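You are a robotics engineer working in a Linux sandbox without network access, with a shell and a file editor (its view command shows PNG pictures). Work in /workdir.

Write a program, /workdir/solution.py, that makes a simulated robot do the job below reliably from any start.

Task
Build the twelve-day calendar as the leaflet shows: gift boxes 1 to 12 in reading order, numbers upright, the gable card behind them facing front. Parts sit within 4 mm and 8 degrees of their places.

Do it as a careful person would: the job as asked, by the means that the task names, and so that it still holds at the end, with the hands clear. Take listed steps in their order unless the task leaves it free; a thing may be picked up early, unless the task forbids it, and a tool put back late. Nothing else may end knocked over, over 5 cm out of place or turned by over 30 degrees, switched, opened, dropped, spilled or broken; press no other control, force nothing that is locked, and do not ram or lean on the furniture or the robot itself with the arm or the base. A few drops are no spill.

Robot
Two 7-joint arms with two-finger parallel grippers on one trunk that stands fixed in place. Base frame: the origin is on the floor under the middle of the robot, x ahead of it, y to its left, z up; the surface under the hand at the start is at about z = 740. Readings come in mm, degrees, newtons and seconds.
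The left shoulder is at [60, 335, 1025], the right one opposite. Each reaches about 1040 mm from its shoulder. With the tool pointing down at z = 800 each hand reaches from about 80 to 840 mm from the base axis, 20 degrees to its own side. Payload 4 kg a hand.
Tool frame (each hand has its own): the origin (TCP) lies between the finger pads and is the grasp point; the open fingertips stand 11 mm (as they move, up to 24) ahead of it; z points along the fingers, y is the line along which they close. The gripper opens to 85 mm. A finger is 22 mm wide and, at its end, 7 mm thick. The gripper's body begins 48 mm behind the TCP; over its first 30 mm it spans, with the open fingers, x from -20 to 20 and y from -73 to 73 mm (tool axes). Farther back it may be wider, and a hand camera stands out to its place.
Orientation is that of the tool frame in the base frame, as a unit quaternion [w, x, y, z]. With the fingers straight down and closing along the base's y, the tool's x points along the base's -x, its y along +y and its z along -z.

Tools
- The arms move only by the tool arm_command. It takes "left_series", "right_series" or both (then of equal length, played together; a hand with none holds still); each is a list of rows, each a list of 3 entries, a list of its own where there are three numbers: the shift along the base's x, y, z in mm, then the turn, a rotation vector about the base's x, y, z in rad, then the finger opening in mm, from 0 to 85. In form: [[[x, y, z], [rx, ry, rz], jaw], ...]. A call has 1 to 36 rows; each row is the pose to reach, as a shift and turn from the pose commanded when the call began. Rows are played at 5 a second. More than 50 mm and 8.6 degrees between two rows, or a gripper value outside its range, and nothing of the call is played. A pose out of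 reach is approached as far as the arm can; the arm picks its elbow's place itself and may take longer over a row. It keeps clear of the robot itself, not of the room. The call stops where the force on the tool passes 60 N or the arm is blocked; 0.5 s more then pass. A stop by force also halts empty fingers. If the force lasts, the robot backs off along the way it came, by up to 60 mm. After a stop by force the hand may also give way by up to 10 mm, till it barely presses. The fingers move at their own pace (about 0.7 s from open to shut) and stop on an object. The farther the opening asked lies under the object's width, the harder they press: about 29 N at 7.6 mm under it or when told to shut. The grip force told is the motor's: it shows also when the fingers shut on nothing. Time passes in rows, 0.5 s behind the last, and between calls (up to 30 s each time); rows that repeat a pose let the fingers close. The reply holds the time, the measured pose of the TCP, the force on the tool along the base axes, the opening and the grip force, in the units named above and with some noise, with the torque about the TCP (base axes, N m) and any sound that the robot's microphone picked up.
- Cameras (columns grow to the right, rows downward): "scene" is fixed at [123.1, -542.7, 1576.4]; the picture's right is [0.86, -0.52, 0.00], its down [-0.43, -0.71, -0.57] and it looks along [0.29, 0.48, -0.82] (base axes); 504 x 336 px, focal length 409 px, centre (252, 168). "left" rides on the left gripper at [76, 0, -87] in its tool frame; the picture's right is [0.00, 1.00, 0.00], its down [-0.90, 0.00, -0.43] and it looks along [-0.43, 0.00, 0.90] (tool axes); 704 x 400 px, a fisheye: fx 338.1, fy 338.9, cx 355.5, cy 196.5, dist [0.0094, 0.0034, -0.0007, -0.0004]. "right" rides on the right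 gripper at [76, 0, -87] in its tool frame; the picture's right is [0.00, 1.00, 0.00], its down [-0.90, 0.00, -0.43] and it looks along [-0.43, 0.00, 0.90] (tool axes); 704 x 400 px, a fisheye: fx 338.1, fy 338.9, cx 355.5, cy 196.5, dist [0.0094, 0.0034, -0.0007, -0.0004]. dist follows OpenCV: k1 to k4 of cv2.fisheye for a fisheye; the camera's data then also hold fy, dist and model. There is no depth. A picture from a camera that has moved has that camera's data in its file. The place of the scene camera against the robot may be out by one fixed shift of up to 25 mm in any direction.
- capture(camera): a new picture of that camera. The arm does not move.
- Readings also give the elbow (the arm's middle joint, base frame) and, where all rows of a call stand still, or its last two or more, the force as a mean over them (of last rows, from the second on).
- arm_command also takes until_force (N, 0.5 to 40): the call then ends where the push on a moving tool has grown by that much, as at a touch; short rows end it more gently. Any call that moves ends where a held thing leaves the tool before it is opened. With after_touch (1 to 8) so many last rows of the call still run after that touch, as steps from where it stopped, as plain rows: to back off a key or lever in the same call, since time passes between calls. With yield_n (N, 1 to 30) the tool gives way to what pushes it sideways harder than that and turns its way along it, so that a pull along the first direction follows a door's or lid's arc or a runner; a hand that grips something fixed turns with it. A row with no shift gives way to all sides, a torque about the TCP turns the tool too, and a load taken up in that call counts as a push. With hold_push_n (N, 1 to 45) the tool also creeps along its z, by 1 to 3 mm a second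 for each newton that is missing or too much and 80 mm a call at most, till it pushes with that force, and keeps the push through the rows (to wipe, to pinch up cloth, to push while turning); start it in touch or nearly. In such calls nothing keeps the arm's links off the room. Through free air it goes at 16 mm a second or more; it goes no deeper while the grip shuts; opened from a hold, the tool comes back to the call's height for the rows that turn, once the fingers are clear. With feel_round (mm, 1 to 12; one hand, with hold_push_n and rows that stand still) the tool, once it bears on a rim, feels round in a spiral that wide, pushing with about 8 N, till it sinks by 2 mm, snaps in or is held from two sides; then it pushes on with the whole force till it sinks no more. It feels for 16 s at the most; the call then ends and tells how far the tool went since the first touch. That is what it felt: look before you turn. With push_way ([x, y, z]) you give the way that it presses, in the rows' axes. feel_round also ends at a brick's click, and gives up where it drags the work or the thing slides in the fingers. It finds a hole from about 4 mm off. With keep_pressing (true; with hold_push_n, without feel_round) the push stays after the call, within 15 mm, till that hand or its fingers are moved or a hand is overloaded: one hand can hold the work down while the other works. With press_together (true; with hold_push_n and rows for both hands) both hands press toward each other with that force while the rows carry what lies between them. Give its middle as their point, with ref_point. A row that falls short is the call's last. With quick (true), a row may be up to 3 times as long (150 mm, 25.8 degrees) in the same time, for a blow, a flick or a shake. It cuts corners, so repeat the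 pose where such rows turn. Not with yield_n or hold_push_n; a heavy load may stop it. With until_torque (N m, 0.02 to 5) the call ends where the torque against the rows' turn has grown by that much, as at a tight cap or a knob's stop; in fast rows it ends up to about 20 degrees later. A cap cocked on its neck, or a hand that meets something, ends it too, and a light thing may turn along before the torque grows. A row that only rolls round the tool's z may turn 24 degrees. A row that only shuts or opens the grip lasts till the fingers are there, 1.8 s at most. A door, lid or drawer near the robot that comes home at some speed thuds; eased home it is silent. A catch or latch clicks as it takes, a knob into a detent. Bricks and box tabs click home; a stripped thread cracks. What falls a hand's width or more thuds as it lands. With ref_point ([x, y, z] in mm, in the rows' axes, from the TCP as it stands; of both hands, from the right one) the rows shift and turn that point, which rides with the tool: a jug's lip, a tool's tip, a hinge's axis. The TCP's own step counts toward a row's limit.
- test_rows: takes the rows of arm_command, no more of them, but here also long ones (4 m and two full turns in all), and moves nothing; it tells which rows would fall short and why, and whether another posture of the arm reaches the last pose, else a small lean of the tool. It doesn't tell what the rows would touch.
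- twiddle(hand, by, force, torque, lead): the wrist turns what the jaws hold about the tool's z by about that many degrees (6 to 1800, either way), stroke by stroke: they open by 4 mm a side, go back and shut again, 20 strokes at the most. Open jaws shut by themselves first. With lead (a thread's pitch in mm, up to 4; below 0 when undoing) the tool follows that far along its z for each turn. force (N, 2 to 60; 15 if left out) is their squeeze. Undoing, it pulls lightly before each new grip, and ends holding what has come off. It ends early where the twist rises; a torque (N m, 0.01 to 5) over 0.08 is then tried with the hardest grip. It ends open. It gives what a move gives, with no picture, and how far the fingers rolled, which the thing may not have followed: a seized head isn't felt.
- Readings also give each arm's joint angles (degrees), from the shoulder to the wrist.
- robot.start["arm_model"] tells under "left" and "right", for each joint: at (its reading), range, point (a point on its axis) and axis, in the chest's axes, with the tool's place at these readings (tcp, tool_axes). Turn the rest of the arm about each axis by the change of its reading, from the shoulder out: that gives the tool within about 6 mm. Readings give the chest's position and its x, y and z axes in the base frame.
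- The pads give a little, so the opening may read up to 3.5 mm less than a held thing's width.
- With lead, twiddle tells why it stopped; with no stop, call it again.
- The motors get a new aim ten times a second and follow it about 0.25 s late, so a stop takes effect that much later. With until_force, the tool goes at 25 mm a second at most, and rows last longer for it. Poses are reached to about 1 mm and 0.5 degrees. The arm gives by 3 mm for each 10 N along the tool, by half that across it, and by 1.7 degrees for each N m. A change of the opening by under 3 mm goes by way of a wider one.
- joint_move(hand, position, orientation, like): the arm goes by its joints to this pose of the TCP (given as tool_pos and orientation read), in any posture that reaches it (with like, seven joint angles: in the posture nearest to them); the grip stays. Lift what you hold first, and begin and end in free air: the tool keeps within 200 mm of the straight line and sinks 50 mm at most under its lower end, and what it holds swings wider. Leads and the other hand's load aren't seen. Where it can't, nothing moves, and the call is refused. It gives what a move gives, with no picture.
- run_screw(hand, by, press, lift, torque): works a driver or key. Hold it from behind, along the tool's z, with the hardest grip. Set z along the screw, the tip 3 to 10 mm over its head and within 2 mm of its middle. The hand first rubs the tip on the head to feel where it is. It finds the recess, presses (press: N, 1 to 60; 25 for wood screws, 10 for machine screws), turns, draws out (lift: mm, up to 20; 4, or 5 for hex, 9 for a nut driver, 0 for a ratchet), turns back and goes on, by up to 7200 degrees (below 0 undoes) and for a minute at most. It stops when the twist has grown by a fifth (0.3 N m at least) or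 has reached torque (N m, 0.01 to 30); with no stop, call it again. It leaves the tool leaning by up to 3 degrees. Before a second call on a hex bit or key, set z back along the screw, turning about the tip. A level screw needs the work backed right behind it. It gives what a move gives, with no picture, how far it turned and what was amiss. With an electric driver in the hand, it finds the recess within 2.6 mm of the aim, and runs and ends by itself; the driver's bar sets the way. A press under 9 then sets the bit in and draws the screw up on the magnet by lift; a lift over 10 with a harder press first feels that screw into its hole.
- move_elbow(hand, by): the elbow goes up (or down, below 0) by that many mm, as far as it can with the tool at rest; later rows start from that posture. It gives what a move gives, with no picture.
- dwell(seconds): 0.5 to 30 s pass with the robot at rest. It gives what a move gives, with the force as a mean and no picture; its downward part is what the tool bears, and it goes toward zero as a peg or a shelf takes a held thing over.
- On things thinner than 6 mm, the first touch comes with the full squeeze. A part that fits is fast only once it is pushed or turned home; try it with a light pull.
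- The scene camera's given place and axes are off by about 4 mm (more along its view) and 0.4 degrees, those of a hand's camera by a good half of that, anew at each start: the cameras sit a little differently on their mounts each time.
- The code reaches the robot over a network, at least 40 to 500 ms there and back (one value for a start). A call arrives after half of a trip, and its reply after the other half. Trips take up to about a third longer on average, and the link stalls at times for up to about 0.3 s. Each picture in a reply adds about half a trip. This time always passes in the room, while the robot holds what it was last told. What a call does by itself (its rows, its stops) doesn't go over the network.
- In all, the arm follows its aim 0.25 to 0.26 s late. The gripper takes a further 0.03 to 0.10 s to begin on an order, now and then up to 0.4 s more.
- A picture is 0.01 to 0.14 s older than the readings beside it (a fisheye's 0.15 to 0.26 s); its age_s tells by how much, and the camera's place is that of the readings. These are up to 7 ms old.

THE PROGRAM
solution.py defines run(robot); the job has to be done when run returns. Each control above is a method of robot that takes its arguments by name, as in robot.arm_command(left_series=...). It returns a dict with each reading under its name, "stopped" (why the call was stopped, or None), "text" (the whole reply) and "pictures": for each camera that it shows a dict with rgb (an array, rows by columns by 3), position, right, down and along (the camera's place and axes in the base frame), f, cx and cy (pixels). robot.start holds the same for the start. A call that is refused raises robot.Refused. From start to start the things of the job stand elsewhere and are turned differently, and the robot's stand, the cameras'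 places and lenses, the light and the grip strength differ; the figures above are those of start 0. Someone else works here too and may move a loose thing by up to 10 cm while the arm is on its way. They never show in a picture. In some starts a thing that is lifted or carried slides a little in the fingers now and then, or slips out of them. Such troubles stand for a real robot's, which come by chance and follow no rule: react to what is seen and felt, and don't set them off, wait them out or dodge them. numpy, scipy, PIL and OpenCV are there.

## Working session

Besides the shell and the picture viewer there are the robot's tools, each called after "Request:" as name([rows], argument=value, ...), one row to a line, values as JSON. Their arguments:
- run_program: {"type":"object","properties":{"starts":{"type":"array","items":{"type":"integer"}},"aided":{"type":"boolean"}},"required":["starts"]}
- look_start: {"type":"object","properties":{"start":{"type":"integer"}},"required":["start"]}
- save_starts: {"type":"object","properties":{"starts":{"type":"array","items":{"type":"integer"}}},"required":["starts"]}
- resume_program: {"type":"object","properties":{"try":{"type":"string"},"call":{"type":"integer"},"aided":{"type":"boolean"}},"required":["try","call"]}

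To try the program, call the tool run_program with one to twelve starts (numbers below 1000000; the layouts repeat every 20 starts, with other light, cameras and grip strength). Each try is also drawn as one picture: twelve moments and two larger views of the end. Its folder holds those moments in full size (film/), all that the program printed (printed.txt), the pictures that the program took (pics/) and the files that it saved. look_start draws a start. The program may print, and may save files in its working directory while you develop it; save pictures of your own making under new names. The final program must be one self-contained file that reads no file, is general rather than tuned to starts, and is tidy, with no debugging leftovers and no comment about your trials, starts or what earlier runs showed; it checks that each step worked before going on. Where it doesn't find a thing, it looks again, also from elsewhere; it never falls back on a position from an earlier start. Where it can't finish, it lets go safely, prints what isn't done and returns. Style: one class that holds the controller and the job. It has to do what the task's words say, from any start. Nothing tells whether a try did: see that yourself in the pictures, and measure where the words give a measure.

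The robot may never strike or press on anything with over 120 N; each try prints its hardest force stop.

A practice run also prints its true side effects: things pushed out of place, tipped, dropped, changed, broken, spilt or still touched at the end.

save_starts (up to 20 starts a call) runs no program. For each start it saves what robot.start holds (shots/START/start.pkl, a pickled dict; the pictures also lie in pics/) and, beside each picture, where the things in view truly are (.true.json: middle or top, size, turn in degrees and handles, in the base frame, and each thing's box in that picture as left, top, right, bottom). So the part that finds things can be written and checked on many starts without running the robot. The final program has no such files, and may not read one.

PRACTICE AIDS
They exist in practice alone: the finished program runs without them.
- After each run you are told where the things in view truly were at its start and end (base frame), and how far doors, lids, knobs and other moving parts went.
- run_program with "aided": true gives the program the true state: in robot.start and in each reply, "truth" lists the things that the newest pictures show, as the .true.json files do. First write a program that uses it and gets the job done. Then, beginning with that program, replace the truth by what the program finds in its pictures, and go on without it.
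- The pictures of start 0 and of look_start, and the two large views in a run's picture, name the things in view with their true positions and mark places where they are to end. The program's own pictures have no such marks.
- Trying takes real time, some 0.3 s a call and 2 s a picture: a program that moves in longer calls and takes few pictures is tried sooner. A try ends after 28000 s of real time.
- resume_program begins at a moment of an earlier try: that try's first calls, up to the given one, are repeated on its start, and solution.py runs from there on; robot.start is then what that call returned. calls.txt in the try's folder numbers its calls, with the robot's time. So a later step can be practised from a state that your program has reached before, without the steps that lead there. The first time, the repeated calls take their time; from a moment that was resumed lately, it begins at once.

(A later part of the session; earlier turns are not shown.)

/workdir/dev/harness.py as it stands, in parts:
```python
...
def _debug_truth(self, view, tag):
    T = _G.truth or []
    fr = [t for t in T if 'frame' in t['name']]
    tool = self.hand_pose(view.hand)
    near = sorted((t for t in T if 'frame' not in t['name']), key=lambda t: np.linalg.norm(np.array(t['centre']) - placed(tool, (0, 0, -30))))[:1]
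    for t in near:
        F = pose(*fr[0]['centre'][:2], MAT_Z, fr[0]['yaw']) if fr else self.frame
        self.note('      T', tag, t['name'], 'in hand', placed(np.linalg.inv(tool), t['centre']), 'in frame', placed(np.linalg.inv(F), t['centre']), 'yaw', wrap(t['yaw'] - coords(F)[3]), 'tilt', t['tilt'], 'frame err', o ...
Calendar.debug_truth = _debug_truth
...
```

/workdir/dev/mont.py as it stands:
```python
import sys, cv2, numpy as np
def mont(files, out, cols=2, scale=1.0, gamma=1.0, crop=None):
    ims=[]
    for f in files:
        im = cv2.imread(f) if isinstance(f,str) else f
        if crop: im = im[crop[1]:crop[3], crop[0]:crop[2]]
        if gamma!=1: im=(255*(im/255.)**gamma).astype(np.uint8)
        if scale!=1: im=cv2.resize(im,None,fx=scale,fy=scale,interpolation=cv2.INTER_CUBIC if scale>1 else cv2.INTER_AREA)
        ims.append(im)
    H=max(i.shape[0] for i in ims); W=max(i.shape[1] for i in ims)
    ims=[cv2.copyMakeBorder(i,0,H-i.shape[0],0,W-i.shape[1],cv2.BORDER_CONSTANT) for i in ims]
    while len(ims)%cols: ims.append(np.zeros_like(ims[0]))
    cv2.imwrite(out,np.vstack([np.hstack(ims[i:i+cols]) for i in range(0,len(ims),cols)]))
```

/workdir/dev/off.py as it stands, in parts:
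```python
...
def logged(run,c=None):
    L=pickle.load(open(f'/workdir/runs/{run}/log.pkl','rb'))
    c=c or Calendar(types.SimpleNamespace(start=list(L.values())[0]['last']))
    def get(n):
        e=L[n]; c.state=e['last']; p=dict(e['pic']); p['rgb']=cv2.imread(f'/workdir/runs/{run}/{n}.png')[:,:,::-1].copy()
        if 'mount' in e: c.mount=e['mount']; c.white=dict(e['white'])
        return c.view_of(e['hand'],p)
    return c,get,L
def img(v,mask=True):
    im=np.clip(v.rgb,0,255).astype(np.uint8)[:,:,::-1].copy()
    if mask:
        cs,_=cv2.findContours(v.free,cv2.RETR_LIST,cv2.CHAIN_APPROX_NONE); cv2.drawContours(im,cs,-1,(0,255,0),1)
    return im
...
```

Request:
run_program(starts=[0,1,2,3], aided=true)

```text
start 0: the program ran to its end; ended at 106 s after 50 calls; force stops 0; side effects: none; picture: runs/010_start0/film.png
truly, at the start (base frame, mm): calendar frame middle [521.0, -61.0, 764.0], turned -89.0 degrees; long divider middle [500.0, 194.0, 773.0], turned -89.0 degrees; long divider middle [550.0, 195.0, 773.0], turned -89.0 degrees; short divider middle [350.0, 191.0, 773.0], turned -89.0 degrees; short divider middle [400.0, 192.0, 773.0], turned -89.0 degrees; short divider middle [450.0, 193.0, 773.0], turned -89.0 degrees; gable card middle [600.0, 195.0, 812.0], turned -89.0 degrees; gift box middle [599.0, -315.0, 769.0], turned -94.0 degrees; gift box middle [440.0, -397.0, 769.0], turned -89.0 degrees; gift box middle [367.0, -113.0, 769.0], turned 91.0 degrees; gift box middle [519.0, -316.0, 769.0], turned -90.0 degrees; gift box middle [353.0, -264.0, 769.0], turned -85.0 degrees; gift box middle [438.0, -237.0, 769.0], turned -91.0 degrees; gift box middle [600.0, -395.0, 769.0], turned -176.0 degrees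; gift box middle [520.0, -396.0, 769.0], turned -92.0 degrees; gift box middle [439.0, -317.0, 769.0], turned -87.0 degrees
truly, at the end (base frame, mm): calendar frame middle [521.0, -61.0, 764.0], turned -89.0 degrees; long divider middle [500.0, 194.0, 773.0], turned -89.0 degrees; long divider middle [550.0, 195.0, 773.0], turned -89.0 degrees; short divider middle [350.0, 191.0, 773.0], turned -89.0 degrees; short divider middle [400.0, 192.0, 773.0], turned -89.0 degrees; short divider middle [450.0, 193.0, 773.0], turned -89.0 degrees; gable card middle [600.0, 195.0, 812.0], turned -89.0 degrees; gift box middle [599.0, -315.0, 769.0], turned -94.0 degrees; gift box middle [440.0, -397.0, 769.0], turned -89.0 degrees; gift box middle [367.0, -113.0, 769.0], turned 91.0 degrees; gift box middle [519.0, -316.0, 769.0], turned -90.0 degrees; gift box middle [353.0, -264.0, 769.0], turned -85.0 degrees; gift box middle [438.0, -237.0, 769.0], turned -91.0 degrees; gift box middle [600.0, -395.0, 769.0], turned -176.0 degrees; gift box middle [520.0, -396.0, 769.0], turned -92.0 degrees; gift box middle [439.0, -317.0, 769.0], turned -87.0 degrees
CRASH

start 1: the program ran to its end; ended at 193 s after 114 calls; force stops 0; side effects: none; picture: runs/010_start1/film.png
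truly, at the start (base frame, mm): calendar frame middle [636.0, 125.0, 764.0], turned -89.0 degrees; long divider middle [615.0, 380.0, 773.0], turned -89.0 degrees; long divider middle [665.0, 381.0, 773.0], turned -89.0 degrees; short divider middle [465.0, 377.0, 773.0], turned -89.0 degrees; short divider middle [515.0, 378.0, 773.0], turned -89.0 degrees; short divider middle [565.0, 379.0, 773.0], turned -89.0 degrees; gable card middle [715.0, 382.0, 812.0], turned -89.0 degrees; gift box middle [727.0, -117.0, 769.0], turned 178.0 degrees; gift box middle [556.0, -211.0, 769.0], turned -89.0 degrees; gift box middle [466.0, 62.0, 769.0], turned 6.0 degrees; gift box middle [634.0, -130.0, 769.0], turned -90.0 degrees; gift box middle [485.0, -77.0, 769.0], turned 155.0 degrees; gift box middle [553.0, -51.0, 769.0], turned -91.0 degrees; gift box middle [716.0, -208.0, 769.0], turned -176.0 degrees; gift box middle [636.0, -210.0, 769.0], turned -92.0 degrees; gift box middle [554.0, -131.0, 769.0], turned -87.0 degrees
truly, at the end (base frame, mm): calendar frame middle [637.0, 125.0, 764.0], turned -89.0 degrees; long divider middle [656.0, 125.0, 767.0], turned -89.0 degrees; long divider middle [607.0, 125.0, 767.0], turned -89.0 degrees; short divider middle [467.0, 378.0, 773.0], turned -89.0 degrees; short divider middle [631.0, 125.0, 767.0], turned -179.0 degrees; short divider middle [631.0, 174.0, 767.0], turned -179.0 degrees; gable card middle [717.0, 382.0, 812.0], turned -89.0 degrees; gift box middle [556.0, -211.0, 769.0], turned -89.0 degrees; gift box middle [466.0, 62.0, 769.0], turned 6.0 degrees; gift box middle [634.0, -130.0, 769.0], turned -90.0 degrees; gift box middle [485.0, -77.0, 769.0], turned 155.0 degrees; gift box middle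 [553.0, -51.0, 769.0], turned -91.0 degrees; gift box middle [716.0, -208.0, 769.0], turned -176.0 degrees; gift box middle [636.0, -210.0, 769.0], turned -92.0 degrees; gift box middle [554.0, -131.0, 769.0], turned -87.0 degrees; gift box middle [464.0, 162.0, 769.0], turned -3.0 degrees
CRASH

start 2: the program ran to its end; ended at 549 s after 329 calls; force stops 0; side effects: none; picture: runs/010_start2/film.png
truly, at the start (base frame, mm): calendar frame middle [623.0, 76.0, 764.0], turned -90.0 degrees; long divider middle [604.0, 331.0, 773.0], turned -90.0 degrees; long divider middle [654.0, 332.0, 773.0], turned -90.0 degrees; short divider middle [454.0, 330.0, 773.0], turned -90.0 degrees; short divider middle [504.0, 330.0, 773.0], turned -90.0 degrees; short divider middle [554.0, 331.0, 773.0], turned -90.0 degrees; gable card middle [704.0, 332.0, 812.0], turned -90.0 degrees; gift box middle [699.0, -178.0, 769.0], turned -95.0 degrees; gift box middle [541.0, -275.0, 769.0], turned -143.0 degrees; gift box middle [462.0, -6.0, 769.0], turned 62.0 degrees; gift box middle [619.0, -179.0, 769.0], turned -91.0 degrees; gift box middle [453.0, -125.0, 769.0], turned -86.0 degrees; gift box middle [538.0, -99.0, 769.0], turned -92.0 degrees; gift box middle [689.0, -256.0, 769.0], turned 24.0 degrees; gift box middle [619.0, -259.0, 769.0], turned -93.0 degrees; gift box middle [539.0, -179.0, 769.0], turned -88.0 degrees
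truly, at the end (base frame, mm): calendar frame middle [620.0, 78.0, 764.0], turned -90.0 degrees; long divider middle [638.0, 78.0, 767.0], turned -90.0 degrees; long divider middle [589.0, 78.0, 767.0], turned -90.0 degrees; short divider middle [614.0, 30.0, 767.0], turned -180.0 degrees; short divider middle [614.0, 79.0, 767.0], turned -180.0 degrees; short divider middle [613.0, 127.0, 767.0], turned -180.0 degrees; gable card middle [702.0, 332.0, 812.0], turned -90.0 degrees; gift box middle [661.0, 153.0, 775.0], turned -90.0 degrees; gift box middle [663.0, 103.0, 775.0], turned -93.0 degrees; gift box middle [662.0, 56.0, 775.0], turned -90.0 degrees; gift box middle [664.0, 6.0, 775.0], turned -90.0 degrees; gift box middle [612.0, 152.0, 775.0], turned -89.0 degrees; gift box middle [615.0, 102.0, 775.0], turned -89.0 degrees; gift box middle [613.0, 55.0, 775.0], turned -90.0 degrees; gift box middle [614.0, 5.0, 775.0], turned -90.0 degrees; gift box middle [564.0, 152.0, 775.0], turned -89.0 degrees
CRASH

start 3: the program ran to its end; ended at 548 s after 281 calls; force stops 0; side effects: none; picture: runs/010_start3/film.png
truly, at the start (base frame, mm): calendar frame middle [561.0, -53.0, 764.0], turned 103.0 degrees; long divider middle [569.0, 189.0, 773.0], turned -93.0 degrees; long divider middle [619.0, 187.0, 773.0], turned -93.0 degrees; short divider middle [420.0, 196.0, 773.0], turned -93.0 degrees; short divider middle [470.0, 194.0, 773.0], turned -93.0 degrees; short divider middle [520.0, 191.0, 773.0], turned -93.0 degrees; gable card middle [669.0, 184.0, 812.0], turned -93.0 degrees; gift box middle [636.0, -325.0, 769.0], turned -98.0 degrees; gift box middle [472.0, -397.0, 769.0], turned -93.0 degrees; gift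 box middle [400.0, -119.0, 769.0], turned 2.0 degrees; gift box middle [571.0, -313.0, 769.0], turned 1.0 degrees; gift box middle [394.0, -258.0, 769.0], turned -89.0 degrees; gift box middle [480.0, -237.0, 769.0], turned -95.0 degrees; gift box middle [632.0, -405.0, 769.0], turned -180.0 degrees; gift box middle [557.0, -382.0, 769.0], turned 132.0 degrees; gift box middle [479.0, -298.0, 769.0], turned 70.0 degrees
truly, at the end (base frame, mm): calendar frame middle [563.0, -53.0, 764.0], turned 103.0 degrees; long divider middle [545.0, -57.0, 767.0], turned -77.0 degrees; long divider middle [593.0, -46.0, 767.0], turned -77.0 degrees; short divider middle [558.0, -4.0, 767.0], turned -167.0 degrees; short divider middle [569.0, -52.0, 767.0], turned -167.0 degrees; short divider middle [580.0, -99.0, 767.0], turned -167.0 degrees; gable card middle [675.0, 185.0, 812.0], turned -92.0 degrees; gift box middle [537.0, -133.0, 775.0], turned 103.0 degrees; gift box middle [526.0, -87.0, 775.0], turned 103.0 degrees; gift box middle [514.0, -39.0, 775.0], turned 103.0 degrees; gift box middle [504.0, 10.0, 775.0], turned 102.0 degrees; gift box middle [586.0, -123.0, 775.0], turned 103.0 degrees; gift box middle [480.0, -237.0, 769.0], turned -95.0 degrees; gift box middle [632.0, -405.0, 769.0], turned -180.0 degrees; gift box middle [557.0, -382.0, 769.0], turned 132.0 degrees; gift box middle [479.0, -298.0, 769.0], turned 70.0 degrees
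CRASH
```

```bash
cd /workdir; cut -c1-200 runs/010_start0/out.txt; echo; tail -n 32 runs/010_start1/out.txt | cut -c1-200
```

```text
#6 21s find frame [522.8 -61.0 746.0 91.1 0.0 0.0] 0.51
#24 56s find rack [475.0 192.0 758.0 -90.0 0.0 0.0] [550.0 192.0 758.0 -90.0 0.0 0.0] 0.00
#26 61s find rack [475.0 189.0 758.0 -90.0 0.0 0.0] [550.0 189.0 758.0 -90.0 0.0 0.0] 0.00
#29 69s find rack [475.0 168.0 758.0 90.0 0.0 0.0] [400.0 168.0 758.0 90.0 0.0 0.0] 0.00
#32 75s find rack [475.0 189.0 758.0 -90.0 0.0 0.0] [550.0 189.0 758.0 -90.0 0.0 0.0] 0.00
#35 81s find rack [475.0 174.0 758.0 -90.0 0.0 0.0] [550.0 174.0 758.0 -90.0 0.0 0.0] 0.00
#38 87s find rack [475.0 192.0 758.0 -90.0 0.0 0.0] [549.8 192.0 758.0 -85.5 0.0 0.0] 0.06
#40 90s find rack [475.0 189.0 758.0 -90.0 0.0 0.0] [550.0 189.0 758.0 -90.0 0.0 0.0] 0.00
#50 106s find rack [475.0 198.0 758.0 -90.0 0.0 0.0] [550.0 198.0 758.0 -90.0 0.0 0.0] 0.00
Traceback (most recent call last):
  File "solution.py", line 1196, in run
    try: _run(_Spy(robot))
         ~~~~^^^^^^^^^^^^^
  File "solution.py", line 1142, in run
    Calendar(robot).build()
    ~~~~~~~~~~~~~~~~~~~~~^^
  File "solution.py", line 1128, in build
    self.survey()
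    ~~~~~~~~~~~^^
  File "solution.py", line 744, in survey
    self.search_rack()
    ~~~~~~~~~~~~~~~~^^
  File "solution.py", line 771, in search_rack
    raise RuntimeError('the rack is not to be found')
RuntimeError: the rack is not to be found

real time 130 s

#111 188s LOST [468.9 376.6 822.0 -89.0 -0.0 0.2]
#114 193s       T calendar frame [637.0, 125.0, 764.0] -89.00 0
#114 193s       T long divider [656.0, 125.0, 767.0] -89.00 0
#114 193s       T long divider [607.0, 125.0, 767.0] -89.00 0
#114 193s       T short divider [467.0, 378.0, 773.0] -89.00 0
#114 193s       T short divider [631.0, 125.0, 767.0] -179.00 0
#114 193s       T short divider [631.0, 174.0, 767.0] -179.00 0
#114 193s       T gable card [717.0, 382.0, 812.0] -89.00 0
#114 193s       T gift box [727.0, -117.0, 769.0] 178.00 0
#114 193s       T gift box [556.0, -211.0, 769.0] -89.00 0
#114 193s       T gift box [466.0, 62.0, 769.0] 6.00 0
#114 193s       T gift box [634.0, -130.0, 769.0] -90.00 0
#114 193s       T gift box [485.0, -77.0, 769.0] 155.00 0
#114 193s       T gift box [553.0, -51.0, 769.0] -91.00 0
#114 193s       T gift box [716.0, -208.0, 769.0] -176.00 0
#114 193s       T gift box [636.0, -210.0, 769.0] -92.00 0
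#114 193s       T gift box [554.0, -131.0, 769.0] -87.00 0
Traceback (most recent call last):
  File "solution.py", line 1196, in run
    try: _run(_Spy(robot))
         ~~~~^^^^^^^^^^^^^
  File "solution.py", line 1142, in run
    Calendar(robot).build()
    ~~~~~~~~~~~~~~~~~~~~~^^
  File "solution.py", line 1133, in build
    self.set_plate(slot, pose(x, GRID_Y, FLOOR, 90))
    ~~~~~~~~~~~~~~^^^^^^^^^^^^^^^^^^^^^^^^^^^^^^^^^^
  File "solution.py", line 875, in set_plate
    raise RuntimeError('a part slipped from the fingers')
RuntimeError: a part slipped from the fingers

real time 259 s
```

```bash
cd /workdir; grep -v -E "settled|frame \[" runs/010_start2/out.txt | cut -c1-190
```

```text
#24 58s find rack [580.0 330.0 758.0 -90.0 0.0 0.0] [655.0 330.0 758.0 -90.0 0.0 0.0] 0.00
#26 63s find rack [580.0 312.0 758.0 90.0 0.0 0.0] [704.1 334.1 758.0 -89.8 0.0 0.0] 0.74
#26 63s survey [622.2 77.1 746.0 -89.6 0.0 0.0] [579.1 333.6 758.0 -89.8 0.0 0.0] {left:[0.1 -0.7 1.7 0.1 0.1 0.0], right:[0.3 -0.4 -5.5 0.0 -0.2 -0.0]} [2, 3, 4, 5, 6, 8, 9, 10, 11, 12]
#28 67s racked [2.0 -0.1 0.0 0.2 0.0 0.0] 0.54
#36 82s held [0.7 0.1 0.0 -0.4 0.0 0.0] 1.00
#41 91s inserted [0.3 0.1 0.2 -0.0 -0.1 0.1]
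#47 99s racked [-0.1 -0.2 0.0 -0.1 0.0 0.0] 0.58
#55 115s held [0.3 0.0 0.0 0.0 0.0 0.0] 0.70
#58 120s inserted [0.1 0.9 27.5 -0.1 0.0 -0.0]
#61 122s held [0.0 -0.0 0.0 0.0 0.0 -0.0] 0.70
#65 130s inserted [0.2 -0.5 0.0 -0.1 -0.1 0.2]
#71 139s racked [0.3 -1.0 0.0 -0.0 0.0 0.0] 0.48
#79 155s held [0.0 -0.2 0.0 0.3 0.0 0.0] 0.89
#83 163s inserted [-0.3 0.9 0.2 0.0 -0.1 -0.2]
#89 170s racked [-0.3 -0.1 0.0 0.1 0.0 0.0] 0.48
#97 187s held [0.5 -0.1 0.0 -0.0 0.0 0.0] 0.89
#100 194s inserted [0.3 -0.7 -0.0 0.2 0.0 0.1]
#106 201s racked [0.3 -1.0 0.0 -0.0 0.0 0.0] 0.49
#114 218s held [0.2 -0.0 0.0 -0.1 0.0 0.0] 0.86
#121 229s inserted [-0.3 0.0 -0.1 -0.1 -0.0 0.2]
#130 244s box 1 right [0.0 0.0] [1.5 0.5 0.0 -0.8 0.0 0.0] [77.5 36.8]
#136 254s held [-0.1 0.0 -0.5 -0.0 -1.0 0.3] 0.98
#138 259s inserted -2.00 [0.2 0.1 0.1 0.2 -0.0 0.1] [-0.2, -0.1, 0.1]
#142 264s placed [0.3 -0.5 -2.2 -0.5 -2.7 -1.1] 1.00
#146 274s box 1 left [0.0 0.0] [-2.0 -0.3 0.0 0.1 0.0 0.0] [22.7 77.5]
#152 283s held [0.4 -0.5 0.9 -0.1 -1.1 0.6] 1.00
#155 288s inserted -2.00 [-0.7 -0.5 1.3 0.1 -0.1 -0.2] [-0.6, -0.1, 1.9]
#159 292s placed [-0.9 -1.5 -2.1 0.3 -4.9 0.8] 1.00
#162 299s box 2 left [-90.0 14.0] [-0.6 -0.1 0.0 0.3 0.0 0.0] [77.5 42.4]
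#168 309s held [-0.0 2.3 1.8 -0.2 0.1 2.4] 1.00
#173 315s inserted 17.05 [0.4 0.7 32.6 -0.1 0.1 0.1] [0.2, 0.8, 0.1]
#177 319s held [-0.0 0.0 0.1 0.0 0.1 0.2] 1.00
#183 326s inserted 17.14 [0.5 -0.1 32.7 0.3 0.2 0.2] [-0.4, 0.0, 0.1]
#186 329s held [0.0 0.0 0.1 -0.0 0.0 0.1] 1.00
#190 335s inserted 17.17 [1.2 1.1 17.9 0.0 -0.2 0.0] [3.3, -1.0, 0.7]
#194 339s placed [-0.4 -1.1 -1.9 -3.4 1.9 -5.0] 1.00
#197 343s box 3 left [180.0 0.0] [-0.4 -0.7 0.0 0.3 0.0 0.0] [77.5 77.5]
#203 355s held [0.3 -0.3 1.6 -0.3 0.5 -0.3] 1.02
#207 363s inserted -2.00 [-1.0 -0.8 1.7 -0.1 0.1 0.2] [0.8, -0.8, 1.7]
#211 367s placed [-1.2 -1.1 1.2 -0.3 1.6 0.0] 0.94
#215 378s box 4 right [0.0 0.0] [-0.1 0.3 0.0 0.0 0.0 0.0] [77.5 36.2]
#221 386s held [0.5 -0.0 -0.2 -0.4 -1.1 0.2] 0.97
#224 392s inserted -2.00 [-0.2 0.1 0.0 -0.0 -0.0 0.1] [-0.7, -0.3, -0.4]
#228 396s placed [-1.0 0.3 0.6 -0.5 -1.1 0.7] 1.00
#232 406s box 5 left [-90.0 0.0] [-0.3 0.3 0.0 -0.0 0.0 0.0] [77.5 77.5]
#238 415s held [-0.0 1.7 1.6 -0.4 0.1 -0.1] 1.00
#241 420s inserted -2.00 [-0.1 -0.6 2.0 0.2 0.1 0.2] [0.8, 0.0, 1.0]
#245 424s placed [-0.5 -1.1 2.7 -0.2 0.2 -0.0] 1.00
#248 429s box 6 left [-90.0 0.0] [-0.5 -0.2 0.0 0.0 0.0 0.0] [36.7 49.7]
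#254 437s held [-0.0 0.8 0.5 -0.3 0.2 -0.0] 1.00
#261 447s inserted 13.48 [1.0 0.1 13.0 0.1 0.1 0.1] [-0.4, -0.7, 0.1]
#265 450s placed [0.6 0.2 0.3 0.0 0.4 -0.3] 1.00
#269 460s box 7 right [-90.0 0.0] [-1.2 -0.8 0.0 0.0 0.0 0.0] [77.5 26.5]
   !! #274 arm_command stopped in row 7 (right hand): the held thing left the tool; the commanded pose is now the measured one
#276 471s LOST [663.7 -152.4 885.4 -105.0 -0.2 0.3]
#279 475s       T long divider [638.0, 78.0, 767.0] -90.00 0
#279 475s       T long divider [589.0, 78.0, 767.0] -89.00 0
#279 475s       T short divider [614.0, 30.0, 767.0] -180.00 0
#279 475s       T short divider [614.0, 79.0, 767.0] -180.00 0
#279 475s       T short divider [613.0, 127.0, 767.0] -180.00 0
#279 475s       T gable card [702.0, 332.0, 812.0] -90.00 0
#279 475s       T gift box [661.0, 153.0, 775.0] -90.00 0
#279 475s       T gift box [663.0, 103.0, 775.0] -93.00 0
#279 475s       T gift box [662.0, 56.0, 775.0] -90.00 0
#279 475s       T gift box [664.0, 6.0, 775.0] -90.00 0
#279 475s       T gift box [612.0, 152.0, 775.0] -89.00 0
#279 475s       T gift box [615.0, 102.0, 775.0] -89.00 0
#279 475s       T gift box [687.0, -244.0, 769.0] 17.00 0
#279 475s       T gift box [619.0, -259.0, 769.0] -93.00 0
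#279 475s       T gift box [539.0, -179.0, 769.0] -88.00 0
#283 482s box 7 right [-90.0 0.0] [0.7 -1.0 0.0 0.2 0.0 0.0] [77.5 22.3]
#289 492s held [0.4 0.3 1.4 -0.3 -0.2 0.3] 1.00
#292 497s inserted 15.00 [-0.0 -0.4 16.2 -0.1 0.2 0.1] [-0.2, 0.9, 0.2]
#296 500s placed [-0.8 -1.4 -0.4 -0.6 0.2 -0.8] 1.00
#299 505s box 8 right [-90.0 0.0] [-0.1 -0.7 0.0 -0.6 0.0 0.0] [77.5 77.5]
#305 514s held [0.4 1.5 1.3 -0.2 0.2 0.7] 1.00
#309 520s inserted 13.50 [-0.2 0.7 13.3 0.3 -0.1 -0.4] [0.9, -0.1, -0.7]
#313 524s placed [0.1 0.0 1.6 -0.9 0.3 0.5] 1.00
#316 529s box 9 right [-90.0 0.0] [1.1 -0.1 0.0 0.3 0.0 0.0] [77.5 77.5]
#322 539s held [0.4 0.4 0.2 -1.0 0.2 0.2] 1.00
#325 544s inserted -2.00 [-0.9 -0.6 0.3 -0.1 -0.2 -0.1] [0.7, 0.3, -0.4]
#329 548s placed [-0.8 -2.9 -4.6 -0.5 0.1 -3.0] 1.00
Traceback (most recent call last):
  File "solution.py", line 1196, in run
    try: _run(_Spy(robot))
         ~~~~^^^^^^^^^^^^^
  File "solution.py", line 1142, in run
    Calendar(robot).build()
    ~~~~~~~~~~~~~~~~~~~~~^^
  File "solution.py", line 1135, in build
    self.set_box(number)
    ~~~~~~~~~~~~^^^^^^^^
  File "solution.py", line 1122, in set_box
    raise RuntimeError(f'box {number} could not be set in')
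RuntimeError: box 9 could not be set in

real time 745 s
```

```bash
cd /workdir; tail -n 42 runs/010_start1/out.txt | head -n 11 | cut -c1-200; echo; grep -E " T (hover|released|placed)|frame \[" runs/010_start2/out.txt | cut -c1-170 | sed 's/gift box//; s/in hand/H/; s/in frame/F/' | head -70; echo; grep -v -E "settled|frame \[| T " runs/010_start3/out.txt | cut -c1-150 | tail -n 62 | head -52
```

```text
#91 162s inserted [-0.5 0.1 26.8 0.0 -0.3 -0.1]
#94 165s       T hover short divider in hand [-1.7 0.3 -23.7] in frame [0.9 -6.0 71.0] yaw -90.00 tilt 0 frame err [1.1 -0.1 -0.3]
#94 165s held [0.0 0.0 -0.0 0.0 0.0 -0.0] 0.88
#94 165s frame [0.5 -0.2 0.0 -0.0 0.0 0.0] 0.99
#97 168s settled [0.5 -0.3 33.9 0.1 -0.4 -0.1]
#98 171s inserted [-0.5 0.2 -0.1 0.1 -0.0 0.1]
#101 174s       T released short divider in hand [-1.3 -0.9 -73.0] in frame [-0.1 -6.0 21.0] yaw -90.00 tilt 0 frame err [0.5 -0.3 -0.3]
#104 178s racked [0.1 0.7 0.0 0.1 0.0 0.0] 0.49
   !! #110 arm_command stopped in row 1 (left hand): the held thing left the tool; the commanded pose is now the measured one
#111 188s       T hover short divider in hand [-1.4 -2.0 -49.0] in frame [-255.9 -165.6 27.0] yaw 0.00 tilt 0 frame err [0.5 -0.3 -0.3]
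#111 188s LOST [468.9 376.6 822.0 -89.0 -0.0 0.2]

#6 21s find frame [621.8 76.8 746.0 90.6 0.0 0.0] 0.77
#36 82s       T hover long divider H [24.0 0.1 -22.6] F [-2.0 19.0 70.0] yaw 0.00 tilt 0 frame err [-1.1 -0.8 0.4]
#36 82s frame [0.1 -0.1 0.0 -0.0 0.0 0.0] 0.99
#44 94s       T released long divider H [25.0 -0.5 -73.4] F [-1.0 19.0 21.0] yaw 0.00 tilt 0 frame err [-1.0 0.1 0.4]
#55 115s       T hover long divider H [67.6 -0.6 -26.0] F [-0.0 -31.0 71.0] yaw 0.00 tilt 0 frame err [-1.0 0.1 0.4]
#55 115s frame [-0.6 0.5 0.0 0.0 0.0 0.0] 0.94
#61 122s       T hover long divider H [67.6 0.2 -26.6] F [-1.0 -31.0 71.0] yaw 0.00 tilt 0 frame err [-1.6 -0.4 0.4]
#61 122s frame [-0.2 -0.3 0.0 0.0 0.0 0.0] 0.96
#68 134s       T released long divider H [67.4 2.2 -76.4] F [-0.0 -31.0 21.0] yaw 0.00 tilt 0 frame err [-0.8 0.2 0.4]
#79 155s       T hover short divider H [0.7 -0.4 -25.4] F [-52.0 -8.0 71.0] yaw -89.00 tilt 0 frame err [-0.8 0.2 0.4]
#79 155s frame [0.6 -0.5 0.0 -0.2 0.0 0.0] 0.97
#86 166s       T released short divider H [0.2 2.3 -75.1] F [-48.0 -7.0 21.0] yaw -90.00 tilt 0 frame err [-0.2 -0.3 0.3]
#97 187s       T hover short divider H [0.8 -0.1 -23.3] F [1.0 -7.0 73.0] yaw -90.00 tilt 0 frame err [-0.2 -0.3 0.3]
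#97 187s frame [-0.3 -0.2 0.0 0.2 0.0 0.0] 0.98
#103 197s       T released short divider H [-0.2 -0.6 -71.8] F [0.0 -6.0 21.0] yaw -89.00 tilt 0 frame err [0.6 0.5 0.5]
#114 218s       T hover short divider H [-1.1 -0.0 -23.7] F [50.0 -6.0 70.0] yaw -89.00 tilt 0 frame err [0.6 0.5 0.5]
#114 218s frame [-1.3 -0.4 0.0 -0.1 0.0 0.0] 0.96
#124 232s       T released short divider H [-1.0 -0.5 -73.3] F [48.0 -6.0 21.0] yaw -90.00 tilt 0 frame err [-0.7 0.1 0.4]
#136 254s       T hover  H [-0.5 0.9 -33.8] F [-114.0 -128.0 83.0] yaw 0.00 tilt 0 frame err [-0.7 1.1 0.4]
#142 264s       T placed  H [1.1 1.1 -93.0] F [-113.0 -131.0 23.0] yaw 1.00 tilt 0 frame err [-0.7 0.1 0.4]
#152 283s       T hover  H [-0.2 -0.1 -35.3] F [-73.0 43.0 89.0] yaw 0.00 tilt 0 frame err [-0.7 1.1 0.4]
#152 283s frame [0.3 -1.4 0.0 -0.2 0.0 0.0] 1.00
#159 292s       T placed  H [0.1 0.1 -96.1] F [-75.0 41.0 29.0] yaw 0.00 tilt 0 frame err [-0.4 -1.4 0.2]
#159 292s frame [-0.2 -0.1 0.0 -0.0 0.0 0.0] 1.00
#168 309s       T hover  H [2.9 -0.3 -36.9] F [-26.0 45.0 87.0] yaw 0.00 tilt 1 frame err [-0.6 -1.4 0.2]
#168 309s frame [-0.8 0.3 0.0 -0.0 0.0 0.0] 0.96
#177 319s       T hover  H [3.4 0.3 -35.9] F [-26.0 39.0 85.0] yaw 1.00 tilt 3 frame err [-1.3 -1.2 0.2]
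#177 319s frame [0.4 0.4 0.0 0.0 0.0 0.0] 0.98
#186 329s       T hover  H [3.3 -0.4 -35.9] F [-26.0 40.0 85.0] yaw 0.00 tilt 3 frame err [-1.0 -0.8 0.2]
#186 329s frame [-0.1 -0.3 0.0 0.0 0.0 0.0] 0.98
#194 339s       T placed  H [10.5 0.6 -93.1] F [-25.0 43.0 29.0] yaw -3.00 tilt 0 frame err [-1.1 -0.1 0.2]
#194 339s frame [-0.0 -0.6 0.0 0.2 0.0 0.0] 0.99
#203 355s       T hover  H [2.0 0.4 -33.4] F [22.0 42.0 88.0] yaw 1.00 tilt 0 frame err [-1.1 -0.7 0.4]
#203 355s frame [0.0 0.3 0.0 0.0 0.0 0.0] 0.99
#211 367s       T placed  H [3.4 1.0 -92.3] F [22.0 42.0 29.0] yaw 0.00 tilt 0 frame err [-1.1 -0.4 0.4]
#211 367s frame [-0.0 0.0 0.0 -0.0 0.0 0.0] 0.99
#221 386s       T hover  H [1.3 0.9 -35.4] F [72.0 43.0 89.0] yaw 0.00 tilt 0 frame err [-1.1 -0.4 0.4]
#221 386s frame [1.4 1.3 0.0 -0.3 0.0 0.0] 1.00
#228 396s       T placed  H [0.9 -0.2 -95.2] F [72.0 44.0 29.0] yaw 0.00 tilt 0 frame err [0.3 1.0 0.1]
#228 396s frame [-0.8 -1.1 0.0 0.0 0.0 0.0] 1.00
#238 415s       T hover  H [-1.6 0.1 -34.6] F [-74.0 -5.0 89.0] yaw 0.00 tilt 0 frame err [-0.5 -0.1 0.2]
#238 415s frame [-0.0 -0.5 0.0 0.2 0.0 0.0] 0.98
#245 424s       T placed  H [-1.6 -2.1 -94.5] F [-74.0 -8.0 29.0] yaw 1.00 tilt 0 frame err [-0.5 -0.6 0.4]
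#245 424s frame [-0.3 0.4 0.0 0.0 0.0 0.0] 0.97
#254 437s       T hover  H [-0.1 -0.1 -35.0] F [-27.0 -6.0 88.0] yaw 0.00 tilt 0 frame err [-0.9 -0.2 0.4]
#254 437s frame [0.1 0.1 0.0 -0.0 0.0 0.0] 0.95
#265 450s       T placed  H [-1.5 -0.5 -94.9] F [-24.0 -5.0 29.0] yaw 1.00 tilt 0 frame err [-0.8 -0.2 0.4]
#265 450s frame [-0.4 0.0 0.0 0.0 0.0 0.0] 0.90
#276 471s       T hover  H [82.1 45.6 -116.9] F [322.0 67.0 23.0] yaw 107.00 tilt 0 frame err [-1.2 -0.1 0.4]
#279 475s       T calendar frame [620.0, 78.0, 764.0] -90.00 0
#289 492s       T hover  H [0.1 0.2 -33.4] F [22.0 -4.0 89.0] yaw 1.00 tilt 1 frame err [-1.2 -0.1 0.4]
#289 492s frame [0.8 -0.7 0.0 -0.2 0.0 0.0] 0.99
#296 500s       T placed  H [0.1 -0.5 -92.9] F [23.0 -7.0 29.0] yaw 0.00 tilt 0 frame err [-0.4 -0.8 0.2]
#296 500s frame [-0.1 0.3 0.0 0.0 0.0 0.0] 1.02
#305 514s       T hover  H [-1.7 0.1 -34.7] F [74.0 -6.0 89.0] yaw 0.00 tilt 0 frame err [-0.5 -0.5 0.2]
#305 514s frame [0.1 0.3 0.0 -0.0 0.0 0.0] 0.98
#313 524s       T placed  H [-1.7 0.0 -95.2] F [73.0 -6.0 29.0] yaw 0.00 tilt 0 frame err [-0.3 -0.2 0.2]
#313 524s frame [-0.0 -0.2 0.0 0.1 0.0 0.0] 0.99
#322 539s       T hover  H [-1.2 0.4 -33.2] F [-72.0 -54.0 90.0] yaw 0.00 tilt 0 frame err [-0.3 -0.3 0.3]
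#322 539s frame [0.5 -0.3 0.0 -0.1 0.0 0.0] 1.00
#329 548s       T placed  H [-0.4 0.5 -93.4] F [-74.0 -56.0 29.0] yaw 1.00 tilt 0 frame err [0.2 -0.7 0.1]
#329 548s frame [-0.2 -0.5 0.0 0.1 0.0 0.0] 1.00

#88 197s held [-0.3 -0.2 0.0 0.1 0.0 0.0] 0.87
#95 209s inserted [0.4 0.1 30.9 -0.1 -0.2 0.2]
#98 212s held [0.0 0.0 0.0 -0.0 0.0 0.0] 0.89
#106 225s inserted [0.0 0.2 29.9 -0.1 0.1 -0.1]
#109 228s held [0.1 -0.0 0.0 -0.0 0.0 -0.0] 0.87
#112 236s inserted [0.3 -0.3 4.1 -0.2 -0.3 -0.3]
#118 244s racked [0.4 0.6 0.0 -0.1 0.0 0.0] 0.49
#126 262s held [-0.5 -0.1 0.0 0.1 0.0 0.0] 0.85
#129 270s inserted [-0.4 0.5 -0.3 0.1 -0.1 0.1]
#136 285s box 1 right [180.0 0.0] [-0.3 0.2 0.0 0.0 0.0 0.0] [19.7 77.5]
#142 300s held [0.0 -0.3 -0.1 -0.2 1.4 0.0] 0.99
#146 308s inserted -2.00 [0.4 -0.3 0.2 -0.1 -0.2 0.0] [0.3, -0.1, 0.1]
#150 312s placed [1.6 -0.9 -0.1 0.2 1.9 -0.3] 1.00
#153 321s box 2 right [180.0 0.0] [0.0 1.0 0.0 -0.1 0.0 0.0] [77.5 38.8]
#159 335s held [0.2 -0.3 0.4 -0.2 -0.1 -0.2] 1.00
#162 342s inserted -2.00 [0.1 -0.2 0.7 -0.1 0.0 0.1] [0.1, 0.1, 1.0]
#166 347s placed [-0.0 -0.3 0.4 0.0 0.2 0.2] 1.00
#169 353s box 3 right [180.0 0.0] [-0.3 -0.1 0.0 0.2 0.0 0.0] [77.5 56.1]
#175 365s held [0.2 -0.2 0.3 -0.3 0.5 -1.0] 1.00
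#178 372s inserted -2.00 [0.2 0.9 0.8 0.3 0.2 0.2] [-0.4, 0.2, 0.2]
#182 376s placed [0.5 1.0 0.4 0.1 0.7 0.4] 1.00
#185 385s box 4 right [90.0 0.0] [0.1 -0.2 0.0 -0.1 0.0 0.0] [49.6 77.5]
#191 397s held [0.1 -0.8 1.1 -0.1 -0.1 -1.0] 1.00
#196 405s inserted 14.11 [0.8 -0.8 15.9 0.1 -0.0 0.0] [0.2, -0.2, -0.7]
#200 410s placed [1.0 -0.6 1.0 -0.3 -0.0 0.0] 1.00
#203 415s box 5 right [0.0 0.0] [-0.1 0.4 0.0 0.0 0.0 0.0] [41.7 77.5]
#209 429s held [0.1 -0.5 0.1 -0.0 -0.9 0.1] 1.00
#214 438s inserted 13.06 [0.0 -1.0 13.7 0.3 0.0 -0.0] [0.5, 0.2, -0.1]
#218 443s placed [-6.5 -2.7 14.4 -1.0 8.6 -0.9] 0.87
#221 446s box 5 right [0.0 0.0] [11.2 1.6 -18.9 0.7 -8.6 0.8] [73.0 57.9]
#223 451s grip failed stopped in row 4 (right hand): the force on the tool changed by as much as was asked; the commanded pose now lies on the row's l
#228 457s box 5 right [0.0 0.0] [0.9 0.6 0.0 0.6 0.0 0.0] [72.4 58.4]
#230 462s grip failed stopped in row 3 (right hand): the force on the tool changed by as much as was asked; the commanded pose now lies on the row's l
#235 472s box 5 right [180.0 0.0] [-6.4 -0.4 0.0 -1.7 0.0 0.0] [57.9 72.6]
#237 477s grip failed stopped in row 3 (right hand): the force on the tool changed by as much as was asked; the commanded pose now lies on the row's l
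#242 487s box 5 right [0.0 0.0] [6.8 0.3 0.0 1.5 0.0 0.0] [72.7 58.2]
#244 492s grip failed stopped in row 4 (right hand): the force on the tool changed by as much as was asked; the commanded pose now lies on the row's l
#249 498s box 5 right [0.0 0.0] [-0.5 -0.0 0.0 -0.0 0.0 0.0] [72.7 58.2]
#251 502s grip failed stopped in row 3 (right hand): the force on the tool changed by as much as was asked; the commanded pose now lies on the row's l
#256 508s box 5 right [0.0 0.0] [0.4 0.1 0.0 0.2 0.0 0.0] [72.5 58.3]
#258 513s grip failed stopped in row 3 (right hand): the force on the tool changed by as much as was asked; the commanded pose now lies on the row's l
#263 519s box 5 right [0.0 0.0] [-0.3 -0.3 0.0 0.2 0.0 0.0] [72.8 57.9]
#265 523s grip failed stopped in row 3 (right hand): the force on the tool changed by as much as was asked; the commanded pose now lies on the row's l
#270 530s box 5 right [0.0 0.0] [-0.1 0.3 0.0 -0.5 0.0 0.0] [72.7 58.3]
#272 534s grip failed stopped in row 3 (right hand): the force on the tool changed by as much as was asked; the commanded pose now lies on the row's l
#277 540s box 5 right [0.0 0.0] [0.2 0.2 0.0 0.4 0.0 0.0] [72.4 58.4]
#279 545s grip failed stopped in row 3 (right hand): the force on the tool changed by as much as was asked; the commanded pose now lies on the row's l
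Traceback (most recent call last):
  File "solution.py", line 1196, in run
    try: _run(_Spy(robot))
         ~~~~^^^^^^^^^^^^^
  File "solution.py", line 1142, in run
```

```bash
cd /workdir; grep -E "^#(209|214|218|221|228) " runs/010_start3/out.txt | cut -c1-170; cd dev; cat > t10.py <<'E'
from off import *
ims=[]
c,get,L=logged('010_start3'); ims+= [img(get(n),False) for n in ('p209','p218')]
c,get,L=logged('010_start2'); ims+= [img(get(n),False) for n in ('p168','p329')]
c,get,L=logged('010_start0'); print(list(L)); ims+= [img(get(n)) for n in ('p038','p040')]
mont(ims,'/workdir/view/m.png',2,1.0)
E
python3 t10.py
```

```text
#209 429s       T hover gift box in hand [0.3 -0.2 -34.3] in frame [-73.2 -5.7 88.0] yaw 0.00 tilt 0 frame err [0.0 0.0 -0.3]
#209 429s held [0.1 -0.5 0.1 -0.0 -0.9 0.1] 1.00
#209 429s frame [0.8 -0.0 0.0 0.2 0.0 0.0] 1.00
#214 438s inserted 13.06 [0.0 -1.0 13.7 0.3 0.0 -0.0] [0.5, 0.2, -0.1]
#218 443s       T placed gift box in hand [1.6 -1.2 -94.9] in frame [-73.4 -6.7 29.0] yaw 0.00 tilt 0 frame err [0.8 -0.0 -0.1]
#218 443s frame [-0.3 -0.0 0.0 -0.1 0.0 0.0] 0.93
#218 443s placed [-6.5 -2.7 14.4 -1.0 8.6 -0.9] 0.87
#221 446s box 5 right [0.0 0.0] [11.2 1.6 -18.9 0.7 -8.6 0.8] [73.0 57.9]
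#228 457s box 5 right [0.0 0.0] [0.9 0.6 0.0 0.6 0.0 0.0] [72.4 58.4]
['p004', 'p006', 'p009', 'p011', 'p014', 'p016', 'p019', 'p021', 'p024', 'p026', 'p029', 'p032', 'p035', 'p038', 'p040', 'p043', 'p045', 'p048', 'p050']
```

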